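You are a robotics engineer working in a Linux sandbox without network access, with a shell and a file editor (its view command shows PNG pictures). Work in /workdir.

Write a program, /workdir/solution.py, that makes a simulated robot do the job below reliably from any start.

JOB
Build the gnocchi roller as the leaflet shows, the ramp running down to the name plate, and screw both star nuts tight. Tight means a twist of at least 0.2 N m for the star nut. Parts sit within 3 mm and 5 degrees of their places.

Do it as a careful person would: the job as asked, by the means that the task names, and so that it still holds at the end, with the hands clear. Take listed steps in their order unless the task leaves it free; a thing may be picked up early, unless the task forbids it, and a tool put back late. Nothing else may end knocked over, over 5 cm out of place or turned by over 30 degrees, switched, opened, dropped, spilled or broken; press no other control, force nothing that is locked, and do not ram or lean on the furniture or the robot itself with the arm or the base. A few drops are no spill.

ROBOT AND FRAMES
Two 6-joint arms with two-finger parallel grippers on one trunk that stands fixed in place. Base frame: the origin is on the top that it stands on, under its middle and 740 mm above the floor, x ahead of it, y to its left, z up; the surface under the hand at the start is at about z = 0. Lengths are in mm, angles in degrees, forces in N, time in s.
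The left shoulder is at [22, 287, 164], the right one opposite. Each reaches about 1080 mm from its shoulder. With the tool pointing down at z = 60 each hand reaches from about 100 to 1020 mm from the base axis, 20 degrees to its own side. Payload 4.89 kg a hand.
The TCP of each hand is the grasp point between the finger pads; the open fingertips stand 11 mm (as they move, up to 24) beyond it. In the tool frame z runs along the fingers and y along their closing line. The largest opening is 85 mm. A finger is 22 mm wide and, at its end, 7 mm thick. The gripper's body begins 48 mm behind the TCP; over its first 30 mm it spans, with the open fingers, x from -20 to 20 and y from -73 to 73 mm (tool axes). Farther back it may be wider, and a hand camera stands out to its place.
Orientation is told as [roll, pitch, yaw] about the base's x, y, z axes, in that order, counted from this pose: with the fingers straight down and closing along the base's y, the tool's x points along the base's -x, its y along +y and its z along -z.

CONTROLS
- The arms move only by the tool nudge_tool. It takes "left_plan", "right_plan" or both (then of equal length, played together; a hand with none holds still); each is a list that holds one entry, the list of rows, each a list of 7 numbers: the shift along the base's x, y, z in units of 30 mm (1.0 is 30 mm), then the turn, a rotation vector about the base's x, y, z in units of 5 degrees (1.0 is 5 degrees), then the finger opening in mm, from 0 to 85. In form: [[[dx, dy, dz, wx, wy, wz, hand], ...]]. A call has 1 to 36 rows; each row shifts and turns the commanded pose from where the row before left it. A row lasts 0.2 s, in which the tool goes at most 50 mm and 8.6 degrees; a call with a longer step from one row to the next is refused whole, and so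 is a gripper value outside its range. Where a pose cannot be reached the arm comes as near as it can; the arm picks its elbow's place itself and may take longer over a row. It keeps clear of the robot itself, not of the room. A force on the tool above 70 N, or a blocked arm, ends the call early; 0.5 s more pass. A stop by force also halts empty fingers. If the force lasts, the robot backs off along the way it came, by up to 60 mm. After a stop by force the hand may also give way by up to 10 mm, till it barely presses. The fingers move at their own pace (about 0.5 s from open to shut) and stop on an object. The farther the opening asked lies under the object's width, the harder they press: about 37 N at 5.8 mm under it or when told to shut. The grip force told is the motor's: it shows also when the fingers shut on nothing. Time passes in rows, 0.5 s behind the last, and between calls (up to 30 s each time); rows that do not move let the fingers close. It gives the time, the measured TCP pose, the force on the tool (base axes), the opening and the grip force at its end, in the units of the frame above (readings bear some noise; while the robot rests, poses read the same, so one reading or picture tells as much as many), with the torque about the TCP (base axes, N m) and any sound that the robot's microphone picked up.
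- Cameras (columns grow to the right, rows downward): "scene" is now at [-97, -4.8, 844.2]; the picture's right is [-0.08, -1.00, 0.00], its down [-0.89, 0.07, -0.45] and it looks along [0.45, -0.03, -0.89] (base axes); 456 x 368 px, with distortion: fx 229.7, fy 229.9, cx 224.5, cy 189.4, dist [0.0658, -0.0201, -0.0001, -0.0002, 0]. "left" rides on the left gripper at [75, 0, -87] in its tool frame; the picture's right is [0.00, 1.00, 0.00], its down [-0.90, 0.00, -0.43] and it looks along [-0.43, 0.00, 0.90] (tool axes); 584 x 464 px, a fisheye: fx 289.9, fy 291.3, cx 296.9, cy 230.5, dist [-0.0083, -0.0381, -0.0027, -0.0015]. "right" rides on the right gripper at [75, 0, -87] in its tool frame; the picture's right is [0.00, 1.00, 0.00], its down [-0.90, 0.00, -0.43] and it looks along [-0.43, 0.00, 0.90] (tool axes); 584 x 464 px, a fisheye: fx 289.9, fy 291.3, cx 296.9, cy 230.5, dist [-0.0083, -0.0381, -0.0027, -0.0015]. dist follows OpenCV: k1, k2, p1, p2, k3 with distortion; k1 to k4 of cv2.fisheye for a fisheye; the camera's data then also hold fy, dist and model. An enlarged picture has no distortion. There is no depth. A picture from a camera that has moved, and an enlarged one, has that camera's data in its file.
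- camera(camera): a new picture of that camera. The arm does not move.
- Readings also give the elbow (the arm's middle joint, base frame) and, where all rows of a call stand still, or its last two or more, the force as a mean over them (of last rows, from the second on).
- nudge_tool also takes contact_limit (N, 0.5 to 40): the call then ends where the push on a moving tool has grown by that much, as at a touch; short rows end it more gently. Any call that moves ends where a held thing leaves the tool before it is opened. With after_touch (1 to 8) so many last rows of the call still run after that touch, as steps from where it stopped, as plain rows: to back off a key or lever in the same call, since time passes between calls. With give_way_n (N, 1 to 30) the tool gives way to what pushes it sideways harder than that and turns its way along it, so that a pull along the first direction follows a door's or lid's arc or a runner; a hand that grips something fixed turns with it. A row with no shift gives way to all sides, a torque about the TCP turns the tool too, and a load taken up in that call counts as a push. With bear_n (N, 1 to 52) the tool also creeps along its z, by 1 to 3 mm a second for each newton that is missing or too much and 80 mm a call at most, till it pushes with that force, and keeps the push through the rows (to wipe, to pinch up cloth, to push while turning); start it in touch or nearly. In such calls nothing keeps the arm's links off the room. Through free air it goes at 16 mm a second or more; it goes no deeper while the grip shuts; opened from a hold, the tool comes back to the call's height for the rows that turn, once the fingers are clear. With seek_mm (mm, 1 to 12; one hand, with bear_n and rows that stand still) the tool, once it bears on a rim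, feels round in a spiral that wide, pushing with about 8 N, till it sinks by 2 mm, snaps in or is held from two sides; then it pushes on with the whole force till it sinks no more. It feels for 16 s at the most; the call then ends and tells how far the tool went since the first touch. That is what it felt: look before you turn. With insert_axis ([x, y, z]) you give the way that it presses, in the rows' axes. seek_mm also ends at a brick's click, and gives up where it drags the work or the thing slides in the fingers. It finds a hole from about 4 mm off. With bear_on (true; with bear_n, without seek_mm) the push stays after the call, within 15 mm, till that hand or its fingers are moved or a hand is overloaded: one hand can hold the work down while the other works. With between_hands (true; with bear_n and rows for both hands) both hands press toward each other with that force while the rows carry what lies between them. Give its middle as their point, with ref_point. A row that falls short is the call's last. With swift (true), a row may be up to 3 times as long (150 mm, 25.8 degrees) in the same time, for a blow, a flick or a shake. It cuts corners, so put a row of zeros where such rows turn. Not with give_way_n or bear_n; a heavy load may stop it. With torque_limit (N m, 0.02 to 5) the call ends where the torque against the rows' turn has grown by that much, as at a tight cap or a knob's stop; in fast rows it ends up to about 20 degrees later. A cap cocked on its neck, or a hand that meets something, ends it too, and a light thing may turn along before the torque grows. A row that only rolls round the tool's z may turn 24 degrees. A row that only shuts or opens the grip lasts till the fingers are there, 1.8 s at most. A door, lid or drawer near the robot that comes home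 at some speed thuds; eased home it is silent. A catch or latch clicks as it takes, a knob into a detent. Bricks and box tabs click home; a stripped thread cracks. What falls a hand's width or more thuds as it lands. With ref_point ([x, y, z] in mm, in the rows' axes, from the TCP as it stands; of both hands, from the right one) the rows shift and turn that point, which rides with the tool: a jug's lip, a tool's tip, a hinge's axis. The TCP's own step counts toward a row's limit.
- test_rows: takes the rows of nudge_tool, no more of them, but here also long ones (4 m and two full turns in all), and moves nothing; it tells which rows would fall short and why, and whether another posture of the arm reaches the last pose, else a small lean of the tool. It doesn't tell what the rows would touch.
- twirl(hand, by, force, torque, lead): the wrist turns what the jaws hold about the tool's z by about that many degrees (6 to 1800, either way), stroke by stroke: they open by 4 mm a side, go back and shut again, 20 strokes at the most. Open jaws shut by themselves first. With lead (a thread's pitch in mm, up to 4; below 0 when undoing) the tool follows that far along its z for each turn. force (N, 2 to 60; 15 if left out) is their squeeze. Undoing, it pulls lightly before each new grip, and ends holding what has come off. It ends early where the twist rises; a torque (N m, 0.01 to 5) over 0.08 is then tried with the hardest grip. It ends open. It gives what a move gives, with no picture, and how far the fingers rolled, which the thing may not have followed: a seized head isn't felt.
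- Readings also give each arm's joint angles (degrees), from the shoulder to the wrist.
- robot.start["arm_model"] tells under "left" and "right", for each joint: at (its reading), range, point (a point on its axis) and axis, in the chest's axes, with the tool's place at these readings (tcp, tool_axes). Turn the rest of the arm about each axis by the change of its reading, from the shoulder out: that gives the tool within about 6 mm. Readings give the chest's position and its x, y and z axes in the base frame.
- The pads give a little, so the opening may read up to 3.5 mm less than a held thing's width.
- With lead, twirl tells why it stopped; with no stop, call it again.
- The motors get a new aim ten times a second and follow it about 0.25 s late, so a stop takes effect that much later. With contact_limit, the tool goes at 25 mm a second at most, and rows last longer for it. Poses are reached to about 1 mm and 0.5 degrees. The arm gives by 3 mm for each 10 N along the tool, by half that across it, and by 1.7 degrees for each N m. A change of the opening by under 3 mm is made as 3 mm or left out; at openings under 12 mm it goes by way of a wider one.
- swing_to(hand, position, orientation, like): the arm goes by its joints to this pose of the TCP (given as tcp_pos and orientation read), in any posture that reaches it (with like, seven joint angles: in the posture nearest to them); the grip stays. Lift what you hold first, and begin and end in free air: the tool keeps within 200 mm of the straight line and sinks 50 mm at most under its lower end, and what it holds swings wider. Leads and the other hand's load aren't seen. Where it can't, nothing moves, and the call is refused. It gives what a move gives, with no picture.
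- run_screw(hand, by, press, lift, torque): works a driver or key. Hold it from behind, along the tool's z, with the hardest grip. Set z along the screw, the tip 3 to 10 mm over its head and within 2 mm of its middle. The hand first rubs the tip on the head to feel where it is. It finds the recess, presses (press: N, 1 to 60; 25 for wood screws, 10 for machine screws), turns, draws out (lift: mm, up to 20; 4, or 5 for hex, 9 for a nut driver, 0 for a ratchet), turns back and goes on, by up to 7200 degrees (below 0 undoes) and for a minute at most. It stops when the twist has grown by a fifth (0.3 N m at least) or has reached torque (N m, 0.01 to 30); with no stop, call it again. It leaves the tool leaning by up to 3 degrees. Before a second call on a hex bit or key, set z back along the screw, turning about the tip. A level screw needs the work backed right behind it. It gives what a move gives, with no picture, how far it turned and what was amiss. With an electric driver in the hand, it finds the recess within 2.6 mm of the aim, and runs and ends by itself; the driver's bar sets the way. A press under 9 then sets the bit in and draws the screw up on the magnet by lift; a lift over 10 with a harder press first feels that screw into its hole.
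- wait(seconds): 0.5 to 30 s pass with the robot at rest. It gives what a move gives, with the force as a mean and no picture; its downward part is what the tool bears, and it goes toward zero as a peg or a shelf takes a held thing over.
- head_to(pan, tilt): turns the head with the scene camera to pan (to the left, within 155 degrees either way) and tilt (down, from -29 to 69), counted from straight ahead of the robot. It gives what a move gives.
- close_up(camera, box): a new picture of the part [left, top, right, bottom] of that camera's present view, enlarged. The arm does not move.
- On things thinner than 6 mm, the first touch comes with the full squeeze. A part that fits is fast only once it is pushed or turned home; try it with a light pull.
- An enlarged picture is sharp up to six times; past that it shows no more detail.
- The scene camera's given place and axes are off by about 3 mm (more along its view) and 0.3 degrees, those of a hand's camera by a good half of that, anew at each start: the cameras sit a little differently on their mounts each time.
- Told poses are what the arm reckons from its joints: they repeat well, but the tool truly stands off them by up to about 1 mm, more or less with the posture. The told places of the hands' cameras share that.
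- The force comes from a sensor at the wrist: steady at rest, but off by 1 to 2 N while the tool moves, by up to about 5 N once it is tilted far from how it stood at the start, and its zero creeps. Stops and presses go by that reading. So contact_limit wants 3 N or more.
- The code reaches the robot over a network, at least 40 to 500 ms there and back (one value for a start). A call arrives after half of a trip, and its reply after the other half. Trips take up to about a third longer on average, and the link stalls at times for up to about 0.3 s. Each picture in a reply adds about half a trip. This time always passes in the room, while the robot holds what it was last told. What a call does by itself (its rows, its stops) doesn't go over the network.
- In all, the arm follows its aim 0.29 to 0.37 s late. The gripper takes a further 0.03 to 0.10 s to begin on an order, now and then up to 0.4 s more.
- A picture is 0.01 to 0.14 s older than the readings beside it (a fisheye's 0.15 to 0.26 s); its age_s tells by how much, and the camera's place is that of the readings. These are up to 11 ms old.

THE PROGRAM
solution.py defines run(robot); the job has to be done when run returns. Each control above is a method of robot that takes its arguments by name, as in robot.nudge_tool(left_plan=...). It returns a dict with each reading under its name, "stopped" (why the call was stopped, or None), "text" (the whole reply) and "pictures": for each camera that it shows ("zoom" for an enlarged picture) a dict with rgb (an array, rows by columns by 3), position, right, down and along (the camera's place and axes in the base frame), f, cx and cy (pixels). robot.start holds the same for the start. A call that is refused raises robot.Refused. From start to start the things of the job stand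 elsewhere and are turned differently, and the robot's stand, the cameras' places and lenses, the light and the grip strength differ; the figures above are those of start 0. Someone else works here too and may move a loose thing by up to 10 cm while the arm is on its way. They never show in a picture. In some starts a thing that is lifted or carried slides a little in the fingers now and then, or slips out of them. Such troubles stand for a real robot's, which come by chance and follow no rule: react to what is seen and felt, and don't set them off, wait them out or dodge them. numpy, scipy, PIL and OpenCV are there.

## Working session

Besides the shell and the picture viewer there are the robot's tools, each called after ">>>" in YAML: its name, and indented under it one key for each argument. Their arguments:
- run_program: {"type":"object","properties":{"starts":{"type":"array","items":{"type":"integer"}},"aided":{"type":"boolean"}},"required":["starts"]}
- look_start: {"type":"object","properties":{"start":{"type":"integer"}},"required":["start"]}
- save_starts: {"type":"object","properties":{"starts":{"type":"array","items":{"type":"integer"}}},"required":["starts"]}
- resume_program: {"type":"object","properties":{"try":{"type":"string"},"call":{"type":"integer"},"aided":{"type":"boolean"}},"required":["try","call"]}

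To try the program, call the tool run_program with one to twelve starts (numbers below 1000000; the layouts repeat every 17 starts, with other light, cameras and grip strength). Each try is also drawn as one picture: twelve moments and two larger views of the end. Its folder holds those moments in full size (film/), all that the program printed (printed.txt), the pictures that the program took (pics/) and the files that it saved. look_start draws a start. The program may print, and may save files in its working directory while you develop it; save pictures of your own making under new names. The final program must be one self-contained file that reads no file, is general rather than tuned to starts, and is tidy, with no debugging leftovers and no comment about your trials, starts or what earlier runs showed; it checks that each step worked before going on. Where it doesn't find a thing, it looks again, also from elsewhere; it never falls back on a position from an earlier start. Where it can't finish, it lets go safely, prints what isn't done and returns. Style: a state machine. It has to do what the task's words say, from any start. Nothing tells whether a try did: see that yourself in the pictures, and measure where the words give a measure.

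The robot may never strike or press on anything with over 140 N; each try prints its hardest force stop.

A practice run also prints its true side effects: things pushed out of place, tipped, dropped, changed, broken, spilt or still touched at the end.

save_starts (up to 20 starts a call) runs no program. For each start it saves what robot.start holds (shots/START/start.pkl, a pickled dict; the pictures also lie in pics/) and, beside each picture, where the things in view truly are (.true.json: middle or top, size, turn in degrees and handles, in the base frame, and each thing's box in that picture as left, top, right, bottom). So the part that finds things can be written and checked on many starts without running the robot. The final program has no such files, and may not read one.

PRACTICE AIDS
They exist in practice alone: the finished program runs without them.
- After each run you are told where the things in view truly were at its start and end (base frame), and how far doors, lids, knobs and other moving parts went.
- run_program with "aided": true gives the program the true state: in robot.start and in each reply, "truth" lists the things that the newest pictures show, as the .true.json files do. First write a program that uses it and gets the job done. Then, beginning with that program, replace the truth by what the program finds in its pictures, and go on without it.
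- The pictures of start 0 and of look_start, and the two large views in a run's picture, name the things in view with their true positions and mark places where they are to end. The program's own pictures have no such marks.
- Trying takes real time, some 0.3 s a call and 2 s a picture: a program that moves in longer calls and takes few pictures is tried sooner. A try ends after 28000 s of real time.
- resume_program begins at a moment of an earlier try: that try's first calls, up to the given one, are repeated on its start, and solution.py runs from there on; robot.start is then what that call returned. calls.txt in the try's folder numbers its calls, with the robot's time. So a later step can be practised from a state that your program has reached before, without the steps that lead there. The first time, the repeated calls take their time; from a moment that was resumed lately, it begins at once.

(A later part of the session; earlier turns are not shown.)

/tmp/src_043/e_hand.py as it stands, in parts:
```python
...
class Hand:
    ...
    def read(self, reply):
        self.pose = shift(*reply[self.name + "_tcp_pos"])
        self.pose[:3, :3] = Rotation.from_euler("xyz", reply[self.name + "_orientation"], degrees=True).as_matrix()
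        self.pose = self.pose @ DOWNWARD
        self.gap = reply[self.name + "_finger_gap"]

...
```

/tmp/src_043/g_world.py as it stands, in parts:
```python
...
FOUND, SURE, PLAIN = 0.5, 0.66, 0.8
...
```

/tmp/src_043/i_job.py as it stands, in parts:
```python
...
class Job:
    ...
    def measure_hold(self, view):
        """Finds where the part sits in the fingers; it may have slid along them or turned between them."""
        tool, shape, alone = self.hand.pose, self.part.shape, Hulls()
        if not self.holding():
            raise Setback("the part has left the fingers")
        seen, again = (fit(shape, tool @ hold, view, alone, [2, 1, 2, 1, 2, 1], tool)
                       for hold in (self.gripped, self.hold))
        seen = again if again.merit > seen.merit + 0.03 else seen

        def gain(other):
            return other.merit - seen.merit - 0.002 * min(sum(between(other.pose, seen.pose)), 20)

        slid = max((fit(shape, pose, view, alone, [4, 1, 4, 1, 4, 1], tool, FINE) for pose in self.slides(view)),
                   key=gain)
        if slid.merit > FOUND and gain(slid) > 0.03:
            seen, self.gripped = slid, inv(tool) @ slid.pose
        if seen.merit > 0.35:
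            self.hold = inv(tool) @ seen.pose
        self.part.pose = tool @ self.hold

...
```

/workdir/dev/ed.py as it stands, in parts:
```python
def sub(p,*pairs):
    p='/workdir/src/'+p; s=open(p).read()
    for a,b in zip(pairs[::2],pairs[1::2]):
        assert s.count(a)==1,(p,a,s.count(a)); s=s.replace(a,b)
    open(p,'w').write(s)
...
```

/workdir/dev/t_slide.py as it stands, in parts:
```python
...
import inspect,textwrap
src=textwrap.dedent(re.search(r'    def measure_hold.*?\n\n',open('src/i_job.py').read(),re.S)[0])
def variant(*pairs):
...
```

```bash
cd /workdir && cat src/g_world.py
```

```text
# ---------------------------------------------------------------- what stands where

FOUND, SURE, PLAIN = 0.5, 0.66, 0.8
FINE = (2, 1.2, 0.8, 0.6)
UNSEEN = Sighting(None, 0.0, 0.0, 0.0)


class Thing:
    """Its pose is None while it is not known to lie anywhere. Clarity is how well the head last saw it."""

    def __init__(self, kind, pose=None):
        self.kind, self.shape, self.pose, self.clarity = kind, kind.shape, pose, 0.0
        self.taken_from = []

    @property
    def handled(self):
        return len(self.taken_from)

    @property
    def hulls(self):
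        return self.shape.hulls.moved(self.pose)

    @property
    def corners(self):
        return apply(self.pose, self.shape.corners)

    @property
    def middle(self):
        return apply(self.pose, self.shape.middle)

    def has_lain(self, pose):
        """How often it has lain much like this, the present time included."""
        return sum(self.kind.apart(pose, other) < 0.6 * self.shape.radius for other in [*self.taken_from, self.pose])

    def put(self, pose):
        self.pose = pose if self.pose is None else self.kind.nearest(pose, self.pose)


class Relief:
    """The heights of things over the table, each top widened by a margin or, if that is below 0, narrowed."""

    cell = 2.0

    def __init__(self, hulls, margin, floor=0.0):
        self.size = int(2 * TABLE_REACH / self.cell)
        self.heights = np.full((self.size, self.size), floor, np.float32)
        for corners in sorted((solid.corners for solid in hulls.solids), key=lambda c: c[:, 2].max()):
            if corners[:, 2].max() < 180:
                cv2.fillConvexPoly(self.heights, cv2.convexHull(self.cells(corners)), float(corners[:, 2].max()))
        width = 2 * round(abs(margin) / self.cell) + 1
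        self.heights = (cv2.dilate if margin > 0 else cv2.erode)(self.heights, np.ones((width, width)))

    def cells(self, points):
        cells = (points[..., :2] - TABLE_MIDDLE[:2] + TABLE_REACH) / self.cell + 0.5
        return cells.astype(np.int32).clip(0, self.size - 1)

    def under(self, points):
        cells = self.cells(points)
        return self.heights[cells[..., 1], cells[..., 0]]


class World:
    """The base carries the parts that are mounted; the list of parts holds the loose ones."""

    def __init__(self):
        self.base, self.leaflet = Thing(BASE), Thing(LEAFLET)
        self.boards = [Thing(FRAME_BOARD), Thing(ROLLER_BOARD)]
        self.parts = [Thing(step.kind) for step in STEPS]
        self.mast = Thing(MAST, np.eye(4))
        self.mounted = []         # the kinds of the parts on the base, and their poses there
        self.background = None    # the head's last view with nothing amiss, and where it showed no loose part
        self.refuted = []         # points at which a part was expected in vain

    def standing(self, *without):
        things = [self.base, self.leaflet, *self.boards, *self.parts, self.mast]
        return [thing for thing in things if thing.pose is not None and thing not in without]

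    def loose(self, *without):
        return [part for part in self.standing(*without) if part in self.parts]

    def hulls(self, *without):
        return sum((thing.hulls for thing in self.standing(*without)), Hulls())

    def top(self, *without):
        """The height of the tallest thing but the leaflet."""
        things = self.standing(self.leaflet, self.mast, *without)
        return max([ROD_TOP] + [apply(thing.pose, thing.shape.points)[:, 2].max() for thing in things])

    def inland(self, points):
        """How far points lie at least from the table's edge, to go by the things that stand on it."""
        feet = np.concatenate([thing.corners[:, :2] for thing in self.standing(*self.parts)])
        sides = ConvexHull(feet).equations
        return -(points[..., :2] @ sides[:, :2].T + sides[:, 2]).max(-1)

    def in_the_way(self, step, spare):
        """The loose parts that a step's part would touch in its place. With room to spare, also those that would
        lie under it, or in its swing."""
        place, shape = self.base.pose @ step.place, step.kind.shape
        cover = cKDTree(apply(place, shape.points)[:, :2])
        swing = sum((shape.hulls.moved(place @ rot_x(spin)) for spin in (step.spins if spare else [0])), Hulls())
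        others = {part: apply(part.pose, part.shape.points) for part in self.loose()}
        return [part for part, points in others.items()
                if cover.query(points[:, :2])[0].min() < spare or swing.distance(points).min() < 0.75 * spare]

    def beside(self, thing):
        """The loose parts that lie close against a thing."""
        hulls = thing.hulls
        return [part for part in self.loose(thing) if hulls.distance(apply(part.pose, part.shape.points)).min() < 25]

    def forget(self, part):
        self.refuted.append(part.middle)
        part.pose = None

    def mount(self, part):
        self.parts.remove(part)
        self.mounted.append((part.kind, inv(self.base.pose) @ part.pose))
        self.base.shape = self.base.shape.carrying(part.shape, self.mounted[-1][1])

    def cranked(self, angle):
        """The world as it would be with the mounted crank, which hangs free, swung aside."""
        other = copy.copy(self)
        other.base = Thing(BASE, self.base.pose)
        for kind, place in self.mounted:
            other.base.shape = other.base.shape.carrying(kind.shape, place @ rot_x(angle * (kind is CRANK_ROLLER)))
        return other

    def reliefs(self, thing):
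        """What the thing may lie on, with and without what overhangs. Till the boards are found, a part is taken
        to lie on one."""
        if thing not in self.parts:
            return [Relief(Hulls(), 0)]
        hulls, floor = self.hulls(*self.parts), BOARD_TOP * any(board.pose is None for board in self.boards)
        grounded = Hulls(solid for solid in hulls.solids if solid.corners[:, 2].min() < BASE_TOP + 5)
        return [Relief(hulls, -4, floor), Relief(grounded, -4, floor)]

    def without_rivals(self, thing, view):
        """The view with the other loose parts, and the mounted ones of the thing's kind, masked out."""
        twins = [apply(self.base.pose @ place, kind.shape.corners) for kind, place in self.mounted
                 if kind is thing.kind and self.base.pose is not None]
        return view.without(twins + [part.corners for part in self.loose(thing)], 1.5)

    def likely_spots(self, thing, view, middle=TABLE_MIDDLE, reach=TABLE_REACH, count=4):
        """Patches of the thing's size and colour, or just new ones, that no known thing accounts for.
        The nearer to the base, the likelier."""
        shape, colour = thing.shape, thing.kind.colour
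        coloured = shape.skin_points[shape.skin_colours == colour]
        extent = np.sqrt(np.sort(coloured.var(0))[1:].mean())
        step = float(np.clip(extent / 5, 2.5, 8))
        points = middle * [1, 1, 0] + lattice(reach, reach, step)
        points[:, 2] = self.reliefs(thing)[0].under(points) + np.abs(coloured[:, 2]).mean()
        view = self.without_rivals(thing, view)
        paint, misleading = np.float32(view.pick(view.paints[colour], view.project(points))), (colour, "paper")
        if view.changed is not None and thing in self.parts:
            paint, misleading = np.maximum(paint, 0.35) * view.is_new(points), (colour,)
        paint *= view.shows(points)
        for other in self.standing(thing):
            showing = np.flatnonzero(paint > 0.1)
            behind = unit(points[showing] - view.eye) * 250 * (other.kind.colour in misleading)
            paint[showing] *= ~other.hulls.hides(points[showing] + behind, view.eye, 3.0)
        if self.base.pose is not None:
            paint /= 1 + (np.linalg.norm(points - self.base.middle, axis=1) / 550) ** 4
        side = int(np.sqrt(len(points)))
        patch, surround = (cv2.GaussianBlur(paint.reshape(side, side), (0, 0), width * extent / step,
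                                            borderType=cv2.BORDER_CONSTANT) for width in (0.8, 2.5))
        paint, spots = patch - surround, []
        while len(spots) < count and paint.max() > 0.05:
            row, column = np.unravel_index(paint.argmax(), paint.shape)
            spots.append(points[row * side + column])
            cv2.circle(paint, (int(column), int(row)), int(1.5 * extent / step + 2), 0, -1)
        return spots

    def search(self, thing, view, spots, rests):
        """The best sighting of a thing near any of these spots, lying in any of these ways."""
        kind, shape = thing.kind, thing.shape
        others, reliefs = self.hulls(thing), self.reliefs(thing)
        view = self.without_rivals(thing, view)
        step = float(np.clip(shape.radius / 18, 2.5, 8))
        feet = np.r_[some(shape.corners, 40), some(shape.skin_points, 60)]
        candidates = []
        for spot, rest in itertools.product(spots, rests):
            upright = rest[2, 2] > 0.999
            period = 360 / sum(like[2, 2] > 0.999 for like in kind.likenesses) if upright else 360
            shifts = spot + lattice(kind.spread, kind.spread, step)
            for yaw in np.arange(0, max(period, 60), np.clip(110 * step / shape.radius, 4, 15)):
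                pose = rot_z(yaw) @ rest @ shift(*-kind.key)
                low = apply(pose, feet)
                levels = [(relief.under(low + shifts[:, None]) - low[:, 2]).max(1) for relief in reliefs]
                for heights in levels[:1 + np.any(levels[0] != levels[-1])]:
                    shifts[:, 2] = heights - kind.sink * upright
                    merits = rate_shifts(shape, pose, shifts, view, others, step)
                    candidates.append((merits.max(), shift(*shifts[merits.argmax()]) @ pose, upright))
        tried, best = [], UNSEEN
        for _, pose, upright in sorted(candidates, key=lambda candidate: -candidate[0])[:120]:
            if len(tried) < 10 and all(kind.apart(pose, other) > 2.5 * step for other in tried):
                tried.append(pose)
                tilt = 0.5 if upright else 6.0
                sighting = fit(shape, pose, view, others, [6, 6, 4 if thing.handled else 1.5, tilt, tilt, 8],
                               reaches=(1.5 * step, step, 2, 1.2, 0.8))
                best = max(best, self.weighed(thing, sighting, view, others), key=merit)
        return best

    def weighed(self, thing, seen, view, others):
        """A part cannot lie inside other things, nor have come where the picture is as before.
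        Its colour tells nothing where that is all round it, too."""
        if thing not in self.parts:
            return seen
        skin = apply(seen.pose, thing.shape.skin_points)
        outline = cv2.convexHull(np.float32(view.project(skin)))[:, 0]
        outline = np.linspace(outline, np.roll(outline, 1, 0), 4, endpoint=False).reshape(-1, 2)
        surround = view.pick(view.paints[thing.kind.colour], 1.4 * outline - 0.4 * outline.mean(0)).mean()
        seen.colour = min(seen.colour, max(0.0, 1.2 - 1.4 * float(surround)))
        middle = apply(seen.pose, thing.shape.middle)
        seen.edges *= 0.8 ** sum(np.linalg.norm(point - middle) < 15 for point in self.refuted)
        flesh = apply(seen.pose, thing.shape.skin_points - 3 * thing.shape.skin_normals)
        sunk = np.minimum(others.distance(flesh), flesh[:, 2] + 3) < -1
        shown = skin[unhidden(skin, view, others)]
        possible = sunk.mean() < 0.06 and view.is_new(shown).sum() > 0.6 * len(shown)
        return self.on_its_own(thing, seen, view) if possible else UNSEEN

    def on_its_own(self, part, seen, view):
        """The edges of the base and of what it carries are no proof of a loose part."""
        shape, pose = self.base.shape, self.base.pose
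        if pose is not None and seen.merit < PLAIN:
            shown = edges_in_view(shape, pose, view, Hulls())
            shown = shown[part.shape.hulls.moved(seen.pose).hides(apply(pose, shape.edge_points[shown]), view.eye, 5.0)]
            strokes = apply(pose, shape.edge_points[shown, None] + [[-2.5], [2.5]] * shape.edge_ways[shown, None])
            rest = judge(part.shape, seen.pose, view.without(strokes, 0.8), self.hulls(part))
            seen.edges = min(seen.edges, rest.edges + 0.1)
        return seen

    def track(self, thing, view):
        """A sighting of a thing at its last place. Edges that run side by side are easily taken for each
        other, so a fit that leaves doubt is begun again from the likeliest shifts."""
        shape, others, pose, slack = thing.shape, self.hulls(thing), levelled(thing.pose), [4, 4, 0.5, 0.2, 0.2, 2]
        if thing in self.parts:
            tilt = 1.5 if thing.pose[2, 2] > 0.999 else 6.0
            pose, slack = thing.pose, [5, 5, 1.5, tilt, tilt, 5]
        best, shifts = fit(shape, pose, view, others, slack), lattice(12, 12, 1.5)
        for yaw in (0, 1.2, -1.2):
            if best.merit < PLAIN and best.seen > 0.05:
                turned = shift(*thing.middle) @ rot_z(yaw) @ shift(*-thing.middle) @ pose
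                merits = rate_shifts(shape, turned, shifts, view, others, 1.5)
                for _ in range(2):
                    start = shifts[merits.argmax()]
                    merits[np.linalg.norm(shifts - start, axis=1) < 3.1] = 0
                    best = max(best, fit(shape, shift(*start) @ turned, view, others, slack, reaches=FINE), key=merit)
        return best

    def locate(self, thing, view):
        """A sighting of a thing at or near its last place, however it lies."""
        seen, spots = self.track(thing, view), [apply(thing.pose, thing.kind.key)]
        seen = self.on_its_own(thing, seen, view) if thing.handled else seen
        if seen.merit < (0.75 if thing in self.parts else FOUND):
            spots += self.likely_spots(thing, view, spots[0], 45.0, 1) if thing in self.parts else []
            found = self.search(thing, view, spots, thing.kind.rests_to(3))
            seen = found if found.merit > seen.merit + 0.03 else seen
        seen = self.or_fallen(seen, thing, view, spots) if seen.merit < 0.75 else seen
        doubtful = seen.merit > 0.4 and thing.handled or thing is self.base
        return self.reconsidered(seen, thing, view) if doubtful else seen

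    def reconsidered(self, seen, thing, view):
        """A thing may lie nearer, farther or another way up than it seems to at first."""
        others, sight = self.hulls(thing), unit(view.eye - apply(seen.pose, thing.shape.middle))
        poses = [shift(*step * sight) @ seen.pose @ double for step in leans(16, 8) for double in thing.kind.doubles]
        rivals = (fit(thing.shape, pose, view, others, [5, 5, 4, 6, 6, 5]) for pose in poses)
        return seen.or_better(self.weighed(thing, rival, view, others) for rival in rivals)

    def or_fallen(self, seen, thing, view, spots):
        """This sighting, or a clearly better one of a part that has been handled and now lies askew."""
        found = self.search(thing, view, spots, thing.kind.tumbles) if thing.handled else UNSEEN
        return found if found.merit > max(0.6, seen.merit + 0.04) else seen

    def pick_out(self, part, view, poses, slack):
        """The best sighting of a part that should be close to one of these poses, but may have stuck higher up."""
        others = self.hulls(part)
        poses = sorted(poses, key=lambda pose: -judge(part.shape, pose, view, others).merit)
        seen = max((fit(part.shape, pose, view, others, slack) for pose in poses[:3]), key=merit)
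        poses = [lifted(seen.pose, height) @ tilt for height in (4, 8, 12)
                 for tilt in (np.eye(4), rot_x(5), rot_x(-5), rot_y(4), rot_y(-4))]
        return seen.or_better(fit(part.shape, pose, view, others, [4, 4, 4, 5, 5, 3], reaches=(3, *FINE))
                              for pose in poses)

    def find(self, thing, view, ranks=2):
        """Searches at the thing's last place and round it, then on the boards, then all over the table."""
        areas = [(board.pose[:3, 3], 200.0, 3) for board in self.boards if board.pose is not None]
        areas = areas * (thing in self.parts) + [(TABLE_MIDDLE, TABLE_REACH, 4)]
        best, rests = UNSEEN, thing.kind.rests_to(ranks)
        if thing.pose is not None:
            best = self.search(thing, view, [apply(thing.pose, thing.kind.key)], rests)
            areas.insert(0, (thing.pose[:3, 3], 140.0 + thing.kind.spread, 3))
        for area in areas:
            if best.merit < SURE:
                best = max(best, self.search(thing, view, self.likely_spots(thing, view, *area), rests), key=merit)
        if best.merit < SURE and thing.handled:
            return self.or_fallen(best, thing, view, self.likely_spots(thing, view, count=2))
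        return self.along_card(best.pose, view) if thing is self.leaflet and best.pose is not None else best

    def along_card(self, pose, view):
        """The leaflet faces the work. Its ruled lines pass for its ends: of all shifts along it, the one that
        explains most wins."""
        others, pose = self.hulls(self.leaflet), pose @ rot_z(180 * (apply(inv(pose), TABLE_MIDDLE)[1] > 0))
        fits = [fit(LEAFLET.shape, levelled(pose @ shift(x)), view, others, [6, 6, 1, 0.3, 0.3, 3], reaches=(9, 5, 2))
                for x in leans(240)]
        best = max(fits, key=lambda sighting: sighting.match ** 2 * sighting.seen)
        return fit(LEAFLET.shape, levelled(best.pose), view, others, [4, 4, 0.5, 0.2, 0.2, 2])

    def find_board(self, board, view):
        """A board is looked for under the first part that it holds."""
        kind, seat = board.kind.seats[0]
        anchor = max([self.search(part, view, [spot], [turn(rotvec(seat))]) for part in self.parts if part.kind is kind
                      for spot in self.likely_spots(part, view, count=5)] + [UNSEEN], key=merit)
        if anchor.merit > FOUND:
            board.pose = levelled(anchor.pose @ inv(seat))
            seen = self.locate(board, view)
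            if seen.merit < 0.35:
                seen = self.search(board, view, anchor.pose[:3, 3] + lattice(90, 90, 90), board.kind.rests[0])
            if seen.merit > 0.35:
                board.put(seen.pose)

    def find_landmarks(self, view):
        for thing in (self.leaflet, self.base):
            if thing.pose is None:
                self.note(thing, self.find(thing, view))
                if thing.pose is not None:
                    self.note(thing, self.track(thing, view))

    def take_stock(self, view, ranks=2):
        """Finds what the view shows of all that has no known place: first on the boards' holders, then anywhere."""
        self.find_landmarks(view)
        for board in self.boards:
            if board.pose is None:
                self.find_board(board, view)
            for (kind, seat), part in itertools.product(board.kind.seats, self.parts):
                if part.kind is kind and part.pose is None and board.pose is not None:
                    self.note(part, self.search(part, view, [apply(board.pose @ seat, kind.key)], kind.rests[0]))
        for part in sorted(self.parts, key=lambda part: -part.shape.radius):
            if part.pose is None:
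                self.note(part, self.find(part, view, ranks))

    def note(self, thing, seen):
        if seen.merit > FOUND:
            thing.put(seen.pose)
            thing.clarity = seen.merit

    def review(self, view):
        """Checks all things against the head's view, and searches for those that have moved."""
        doubtful = []
        if self.background:
            view.compare(*self.background)
        for thing in self.standing(self.mast):
            seen = self.track(thing, view)
            if seen.merit < max(0.35, 0.8 * thing.clarity):
                doubtful.append((thing, seen))
            elif np.linalg.norm((apply(seen.pose, thing.shape.corners) - thing.corners)[:, :2], axis=1).max() > 8:
                self.note(thing, seen)
            else:
                thing.clarity = seen.merit
        for thing, seen in doubtful:
            found = self.find(thing, view, ranks=3)
            if found.merit > max(FOUND, seen.merit + 0.1):
                self.note(thing, found)
            elif seen.merit > 0.4 or seen.seen < 0.25:
                thing.clarity = seen.merit
            elif thing not in (self.leaflet, *self.boards):
                thing.pose = None
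        self.take_stock(view, ranks=3 if doubtful else 2)
        self.remember(view)

    def remember(self, view):
        """Keeps the head's view, if it shows all parts, to tell later what has changed."""
        if len(self.loose()) == len(self.parts):
            self.background = view.tone, view.without([part.corners for part in self.parts], 12).open
```

```bash
cd /workdir && cat src/h_plan.py
```

```text
# ---------------------------------------------------------------- planning

STEEPEST = 64.0
HOVER, BACK_OFF, RUN_UP = 70.0, 50.0, 5.0
HEADROOM, ELBOW_ROOM = 27.0, 5.0

Place = collections.namedtuple("Place", "pose cost")
Plan = collections.namedtuple("Plan", "cost hand part grasp place opening release")
Fingers = collections.namedtuple("Fingers", "cost opening")
Shove = collections.namedtuple("Shove", "cost hand pose way on_top")


class Purpose(enum.IntEnum):
    """What a part is picked up for. The value tells how often it has to be taken anew after that, at most."""
    MOUNT = 0    # to set it in its place
    STAND = 1    # to stand it so that it can be set in from there
    LAY = 2      # to lay it where it can be stood up
    MOVE = 3     # to move it where it can be laid down


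ASIDE = list(Purpose)[1:]
DETOURS = (0, 12, 15, 24)    # what each purpose costs before any move is counted
EASIEST = 3.5                # about the least that a move of a detour costs


def thinned(points, cell):
    return points[np.unique(points // cell, axis=0, return_index=True)[1]]


@functools.cache
def reach_of_fingers(width):
    """Points of the gripper as it opens round something of this width."""
    return thinned(np.concatenate([gripper_shape(round(min(width + spare, WIDEST))).points for spare in (0, 8)]), 9)


def finite(costs):
    """The indices of the finite costs; if there are none, of the first one."""
    return np.flatnonzero(np.isfinite(costs)) if np.isfinite(costs).any() else [0]


def around(pose):
    """Poses a little off this one, to all sides."""
    return [shift(*spot) @ pose for spot in circle(4, 4)]


def ball_gaps(points, centres, radii):
    return (np.linalg.norm(points[..., None, :] - centres, axis=-1) - radii).min(-1)


def turns_between(a, b):
    return np.degrees(np.arccos(np.clip(((a[..., :3, :3] * b[..., :3, :3]).sum((-1, -2)) - 1) / 2, -1, 1)))


class Room:
    """All that a hand, its arm and the part that it handles have to keep clear of. Plans are made with the full
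    margins and carried out with a share of them, so that they outlast a closer look."""

    def __init__(self, world, hand, part=None, share=0.4):
        self.hand, self.part, self.share = hand, part, share
        self.hulls, self.top = world.hulls(part), world.top(part)
        self.skyline = Relief(self.hulls, 28)
        self.points = np.concatenate([apply(thing.pose, thing.shape.points) for thing in world.standing(part)])
        other = next(other for other in hand.body.hands if other is not hand)
        _, _, centres, radii = other.arm.balls(other.pose[None])
        gripper = apply(other.pose, [[0, 0, -20], [0, 0, -70], [0, 0, -120], [50, 0, -100]])
        columns = [each.arm.root * [1, 1, share] for each in (hand, other) for share in (0.2, 0.6, 1)]
        centres, radii = np.r_[columns, centres[0], gripper], np.r_[[60] * 6, radii, [60] * 4]
        self.robot_balls = centres, radii
        other_arm = (centres[3:, None] + radii[3:, None, None] * BALL).reshape(-1, 3)
        rim = [] if world.leaflet.pose is None else [apply(world.leaflet.pose, LEAFLET.shape.edge_points)]
        self.tree = cKDTree(self.points)
        self.coarse_tree = cKDTree(np.concatenate([thinned(self.points, 12), other_arm, *rim]))
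        self.finger_cache = {}

    def arm_gaps(self, poses):
        """For each tool pose: how near the arm comes to anything (far below 0 if out of reach), and its roll."""
        leeway, roll, centres, radii = self.hand.arm.balls(poses)
        distances = self.coarse_tree.query(centres, distance_upper_bound=95)[0]
        return np.where(leeway > self.share, (np.minimum(distances, centres[..., 2]) - radii).min(1), -np.inf), roll

    def strain(self, poses):
        """How awkward it is for the arm to come to each tool pose and to leave it; infinite where it will not do."""
        lean = np.degrees(np.arccos(np.clip(-poses[..., 2, 2], -1, 1)))
        costs, upright = np.full(lean.shape, np.inf), lean < STEEPEST
        if upright.any():
            gaps, roll = self.arm_gaps(poses[upright])
            gaps = np.minimum(gaps, self.arm_gaps(backed(poses[upright], BACK_OFF))[0])
            costs[upright] = np.where(gaps > self.share * ELBOW_ROOM, (lean[upright] / 32) ** 2 + (roll / 150) ** 2
                                      + (np.maximum(0, 32 - gaps) / 10) ** 2, np.inf)
        for pose in self.hand.shunned:
            near = np.linalg.norm(poses[..., :2, 3] - pose[:2, 3], axis=-1) < 130
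            costs += 3 * near * np.exp(-(turns_between(poses, pose) / 25) ** 2)
        return costs

    def handling(self, places, options):
        """For each place and each grasp: how awkward it is to put the part there, or to take it from there."""
        poses = np.array([place.pose for place in places])[:, None] @ np.array([grasp.pose for grasp in options])
        floors = [[min(BOARD_TOP, apply(place.pose, self.part.shape.corners)[:, 2].min())] for place in places]
        clear = np.transpose([(poses[:, i, 2, :3] @ gripper_shape(round(grasp.width)).corners.T).min(1)
                              for i, grasp in enumerate(options)]) + poses[..., 2, 3] > floors
        costs = np.full(clear.shape, np.inf)
        costs[clear] = np.concatenate([self.strain(few) for few in np.array_split(poses[clear], len(places) // 8 + 1)])
        return costs + [[place.cost] for place in places]

    def prospects(self, options, places, goals):
        """For each place: the least cost of taking the part on from there to one of these goals."""
        costs = self.handling(goals, options).min(0) + [grasp.cost for grasp in options]
        options, costs = [options[i] for i in finite(costs)], costs[finite(costs)]
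        costs, ground = self.handling(places, options) + costs, Relief(self.hulls, 2)
        for j, i in np.argwhere(np.isfinite(costs)):
            points = apply(places[j].pose @ options[i].pose, reach_of_fingers(options[i].width))
            costs[j, i] += np.inf if np.any(points[:, 2] < ground.under(points)) else 0
        return costs.min(1)

    def gap(self, shape, poses, reach=10.0):
        """How near a shape comes to the table and the things at any of these poses."""
        points = np.concatenate([apply(pose, shape.points) for pose in poses])
        gap = min(points[:, 2].min(), self.hulls.distance(points, reach).min())
        if gap > 0:
            near = self.tree.query_ball_point(apply(poses[0], shape.middle), shape.radius + reach)
            if near:
                gap = min(gap, shape.hulls.distance(apply(inv(poses[0]), self.points[near]), reach).min())
        return gap

    def fingers(self, pose, grasp):
        """The best opening to come to a grasp with or to leave it with, and a cost for how tight that is."""
        width = grasp.width
        key = (width, *(pose[:3] * [10, 10, 10, 1]).round(1).ravel())
        if key not in self.finger_cache:
            shut = self.gap(gripper_shape(round(width)), [lifted(pose, height) for height in (0, 15, 40, 80)])
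            room, opening = shut, None
            for spare in (2.5, 4, 6, 9) * bool(shut > self.share):
                wider = min(round(width + 2 * spare), grasp.widest)
                gap = self.gap(gripper_shape(wider), [backed(pose, back) for back in (0, 12, 35, HOVER)])
                gap = min(gap, 0.35 * (wider - width))
                if opening is not None and gap <= room:
                    break
                room, opening = gap, wider
            room = min(room, shut)
            self.finger_cache[key] = Fingers(0.6 * max(0, 5 - room) if room > self.share else np.inf, opening)
        return self.finger_cache[key]

    def outline(self, hold):
        """Points of the gripper and of its load, in the tool frame."""
        points = gripper_shape(60).points[::4]
        return points if hold is None else np.r_[points, apply(hold, self.part.shape.points[::4])]

    def above(self, pose, hold=None, headroom=HEADROOM):
        """The tool pose, raised over all things. With a load, which may slip, only over those that are near."""
        points = apply(pose, self.outline(hold))
        ground = self.top if hold is None else self.skyline.under(points)
        return lifted(pose, max(0.0, np.max(ground + headroom - points[:, 2])))

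    def flight(self, start, end, hold, headroom):
        """Stops from above one tool pose to above another. A load goes no higher than it has to."""
        ends = [self.above(pose, hold, headroom) for pose in (start, end)]
        if hold is None:
            return ends
        poses = np.array([start, *self.hand.sweep([start, lifted(end, start[2, 3] - end[2, 3])], 25, 10)])
        poses[:, 2, 3] = 0
        heights = maximum_filter1d([self.above(pose, hold, headroom)[2, 3] for pose in poses], 3)
        heights[[0, -1]] = np.maximum(heights[[0, -1]], [pose[2, 3] for pose in ends])
        poses[:, 2, 3] = np.minimum(np.maximum.accumulate(heights), np.maximum.accumulate(heights[::-1])[::-1])
        return list(poses)

    def swept(self, stops, hold):
        """The tool poses on a way from stop to stop, and the points of the gripper and its load at each."""
        poses, outline = self.hand.sweep(stops, 25, 10), self.outline(hold)
        return poses, np.array([apply(pose, outline) for pose in poses])

    def arm_clear(self, stops, hold, margin):
        """Whether on this way the arm keeps its distance from everything, and the hand from the robot."""
        poses, points = self.swept(stops, hold)
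        gaps, roll = self.arm_gaps(poses)
        if gaps.min() < margin or np.abs(np.diff(roll, prepend=roll[0])).max() > 90:
            return False
        _, _, centres, radii = self.hand.arm.balls(poses)
        few, upper_arm = points[:, ::12], slice(0, len(radii) // 2)
        return min(ball_gaps(few, *self.robot_balls).min(),
                   ball_gaps(few, centres[:, None, upper_arm], radii[upper_arm]).min()) > 8

    def route(self, start, end, hold=None):
        """Stops on a way from one tool pose to another: up, across and down. None if there is no way."""
        first, last = self.arm_gaps(np.array([start, end]))[0]
        for margin, headroom in itertools.product((25.0, 10 * self.share), (HEADROOM, 60, 110, 170, 250)):
            stops = self.flight(start, end, hold, headroom)
            arm_margin = min(margin, max(first, -8) - 2, max(last, self.share * ELBOW_ROOM) - 2)
            if (self.arm_clear([start, *stops, end], hold, arm_margin)
                    and self.hulls.distance(self.swept(stops, hold)[1].reshape(-1, 3), margin).min() >= margin
                    and self.gap(gripper_shape(40), backed(straight(end, stops[-1], 25, 10), 10)) > 0
                    and self.gap(gripper_shape(40), backed(straight(stops[0], start, 25, 10)[:-1], 10)) > -4):
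                return [*stops, end]
        return None

    def way_back(self, end):
        """A way to a pose, if need be by going back along the hand's trail till a way opens."""
        trail = [self.hand.pose, *self.hand.trail[::-1]]
        for i in range(0, len(trail), 4):
            stops = self.route(trail[i], end)
            if stops:
                return trail[1:i + 1] + stops
        return trail[1:] + [end]

    def viewpoints(self, point, distance):
        """Tool poses from which the hand's camera sees a point past the fingers, the easiest first."""
        aim = inv(shift(*CAMERA_PLACE + distance * np.array([-0.2, 0, 1])))
        poses = np.array([shift(*point) @ rot_z(yaw) @ DOWNWARD @ aim for yaw in range(0, 360, 30)])
        costs = self.strain(poses) + turns_between(poses, self.hand.pose) / 180
        return [poses[i] for i in np.argsort(costs) if np.isfinite(costs[i])]

    def way_to(self, pose):
        """A way for the empty hand that the robot agrees with, or None."""
        stops = self.route(self.hand.pose, pose)
        return stops if stops and self.hand.reaches(stops) else None

    def plan(self, options, places, holding=False):
        """The cheapest way to take the part with one of these grasps to one of these places, or None."""
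        holds = np.array([grasp.pose for grasp in options])
        picks = self.part.pose @ holds
        costs = np.array([grasp.cost for grasp in options]) + (
            0 if holding else self.strain(picks) + turns_between(picks, self.hand.pose) / 300)
        usable = finite(costs)
        goals = np.array([place.pose for place in places])[:, None] @ holds[usable]
        totals = (costs[usable] + self.handling(places, [options[i] for i in usable])
                  + turns_between(goals, picks[usable]) / 300)
        queue = [(totals[j, i], 0, j, i) for j, i in np.argwhere(np.isfinite(totals))]
        heapq.heapify(queue)
        ways_in, misses = {}, 0
        while queue and misses < 12:
            cost, stage, j, i = heapq.heappop(queue)
            grasp, pick, goal = options[usable[i]], picks[usable[i]], goals[j, i]
            if stage < 2:
                cost += 0 if holding and stage == 0 else self.fingers((pick, goal)[stage], grasp).cost
                if np.isfinite(cost) and ways_in.get(i, True) is not None:
                    heapq.heappush(queue, (cost, stage + 1, j, i))
                continue
            if i not in ways_in:
                stops = [] if holding else self.route(self.hand.pose, backed(pick, HOVER))
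                ways_in[i] = stops if holding or stops and self.hand.reaches(stops + around(pick)) else None
            if ways_in[i] is not None:
                stops = self.route(pick, goal, inv(grasp.pose))
                if stops and self.hand.reaches(ways_in[i] + [pick] + stops):
                    return Plan(cost, self.hand, self.part, grasp, places[j].pose,
                                self.fingers(pick, grasp).opening, self.fingers(goal, grasp).opening)
                misses += 1
        return None

    def ease(self, pose):
        """About the least cost of taking the part from a pose."""
        options = self.part.kind.grasps
        picks = pose @ np.array([grasp.pose for grasp in options])
        costs = self.strain(picks)
        return min(costs[i] + self.fingers(picks[i], options[i]).cost for i in np.argsort(costs)[:12])

    def behind(self, way, attitudes):
        """Tool poses in these attitudes from which the shut fingertips can push the part that way."""
        points, ahead = apply(self.part.pose, self.part.shape.points), unit(way)
        aside = (points - self.part.middle) @ np.cross(UP, ahead)
        back = min(points[np.abs(aside) < 15], key=lambda point: point @ (ahead + 0.1 * UP))
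        tips = level(rectangle(11, 9), 0) @ attitudes[:, :3, :3].transpose(0, 2, 1)
        poses = attitudes.copy()
        poses[:, :3, 3] = self.part.middle + np.outer(((back - self.part.middle - tips) @ ahead).min(1) - RUN_UP, ahead)
        poses[:, 2, 3] = max(points[:, 2].min() + 5, back[2] - 10) - tips[..., 2].min(1)
        return backed(poses, fingertip(0))

    def shove(self, places, yielded):
        """The cheapest way to slide the part to one of these places with the shut fingers, or None. They push it
        from behind or, which is less sure, press on its top. Yielded is the room as it gives way to them."""
        part, shut = self.part, gripper_shape(0)
        top = min(apply(part.pose, part.shape.skin_points),
                  key=lambda spot: np.hypot(*(spot - part.middle)[:2]) - 2 * spot[2])
        tilts = [turn(lean * rot_z(way)[:3, 0]) for lean in (15, 30, 45, 58) for way in range(0, 360, 30)]
        attitudes = np.array([tilt @ rot_z(roll) @ DOWNWARD for tilt in [np.eye(4), *tilts] for roll in leans(150, 30)])
        outline, all_hulls = thinned(shut.points, 14), self.hulls + part.hulls
        for cost, on_top, i in sorted((place.cost + 8 * on_top, on_top, i)
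                                      for i, place in enumerate(places) for on_top in (False, True)):
            way = (places[i].pose - part.pose)[:3, 3]
            poses = backed(shift(*top) @ attitudes, fingertip(0) + RUN_UP) if on_top else self.behind(way, attitudes)
            way = way + RUN_UP * unit(way)
            costs = cost + self.strain(poses) + self.strain(shift(*way) @ poses)
            for hulls, start in ((all_hulls, np.eye(4)), (yielded.hulls, shift(*way))):
                left = finite(costs)
                gaps = hulls.distance(np.concatenate([apply(start @ pose, outline) for pose in poses[left]]), 3.0)
                costs[left] += np.where(gaps.reshape(len(left), -1).min(1) > 2, 0, np.inf)
            for j in sorted(np.flatnonzero(np.isfinite(costs)), key=costs.item)[:30]:
                entry = straight(backed(poses[j], BACK_OFF), poses[j], 10, 10)
                sweep = straight(poses[j], shift(*way) @ poses[j], 8, 10)
                if (all(all_hulls.distance(apply(pose, shut.points), 3.0).min() > 2 for pose in entry)
                        and all(yielded.gap(shut, [pose]) > 2 for pose in sweep) and self.way_to(entry[0])):
                    return Shove(costs[j], self.hand, poses[j], way, on_top)
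        return None


def final_places(world, step):
    """The poses in which a step's part is right."""
    return [Place(world.base.pose @ step.place @ rot_x(spin) @ like, abs(spin) / 40)
            for spin in step.spins for like in step.kind.likenesses]


def sliding_places(world, part, rooms):
    """The places that a part can be slid to; they cost the less, the more easily it can be taken from there."""
    hulls, upright = world.hulls(part), world.hulls(part, *world.boards)
    points, places = apply(part.pose, part.shape.points[::3]), []
    least = min(hulls.distance(points).min(), 0) - 1.5
    for bearing in range(0, 360, 20):
        for length in range(10, 151, 10):
            way = length * rot_z(bearing)[:3, 0]
            if hulls.distance(points + way).min() < least or world.inland(part.middle + way) < min(
                    20, world.inland(part.middle)):
                break
            if length in (10, 30, 60, 100, 150):
                pose = shift(*way) @ part.pose
                cost = min(30, *[room.ease(pose) for room in rooms]) - upright.distance(points + way, 60.0).min() / 15
                places.append(Place(pose, cost + length / 100 + 4 * part.has_lain(pose)))
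    return places


def resting_places(world, part, rests):
    """Free places on the boards or the table where a part can be put down in one of these ways. It keeps off the
    boards' holders; only the ramp's, which are mere holes, may be covered by a large part."""
    hulls, kind = world.hulls(part, *world.boards), part.kind
    boards = [board for board in world.boards if board.pose is not None]
    board_hulls, edge = sum((board.hulls for board in boards), Hulls()), min(kind.shape.radius, 45)
    spots = TABLE_MIDDLE + lattice(300, 500, 25)
    spots = list(spots[(world.inland(spots) > edge) & (board_hulls.distance(spots, 99.0) > kind.shape.radius + 10)])
    for board in boards:
        seats = np.array([seat[:2, 3] for held, seat in board.kind.seats if held is not RAMP or kind.shape.radius < 50])
        spots += [apply(board.pose, spot + BOARD_TOP * UP) for spot in lattice(110 - edge, 135 - edge, 20)
                  if np.linalg.norm(seats - spot[:2], axis=1).min() > 60]
    spots = np.array(spots).reshape(-1, 3)
    room = np.min([hulls.distance(spots + height * UP, 150.0) for height in (5, 25, 60)], axis=0) if len(spots) else 0
    costs = (np.linalg.norm(spots - TABLE_MIDDLE, axis=1) / 200 + np.linalg.norm(spots - part.middle, axis=1) / 500
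             + np.maximum(0, 300 - spots[:, 0]) / 50 + np.maximum(0, kind.shape.radius + 50 - room) / 15
             + (spots[:, 2] < 1))
    chosen = []
    for i in np.argsort(costs):
        if len(chosen) < 6 and all(np.linalg.norm(spots[i] - spots[j]) > 70 for j in chosen):
            chosen.append(i)
    rests = {tuple((rest @ like)[2, :3].round(2)): rest @ like for rest in rests for like in kind.likenesses}
    rests = sorted(rests.values(), key=lambda rest: -rest[2, :3] @ part.pose[2, :3])[:4]
    places = []
    for i, rest, yaw in itertools.product(chosen, rests, range(0, 360, 30)):
        pose = rot_z(yaw) @ rest
        pose = shift(*spots[i] - apply(pose, kind.shape.middle) * [1, 1, 0]) @ pose
        pose = lifted(pose, spots[i, 2] - apply(pose, kind.shape.points)[:, 2].min())
        if hulls.distance(apply(pose, kind.shape.points[::5])).min() > 8:
            places.append(Place(pose, costs[i] + 8 * part.has_lain(pose)))
    return places
```

```bash
cd /workdir && python3 - <<'EOF'
exec(open('/workdir/dev/ed.py').read())
sub('i_job.py',"if slid.merit > FOUND and gain(slid) > 0.03:","if slid.merit > FOUND and gain(slid) > 0.03 and slid.edges > seen.edges - 0.1:")
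EOF
dev/mk.sh dev/dbg.py dev/log.py
```

```text
2704 solution.py
```

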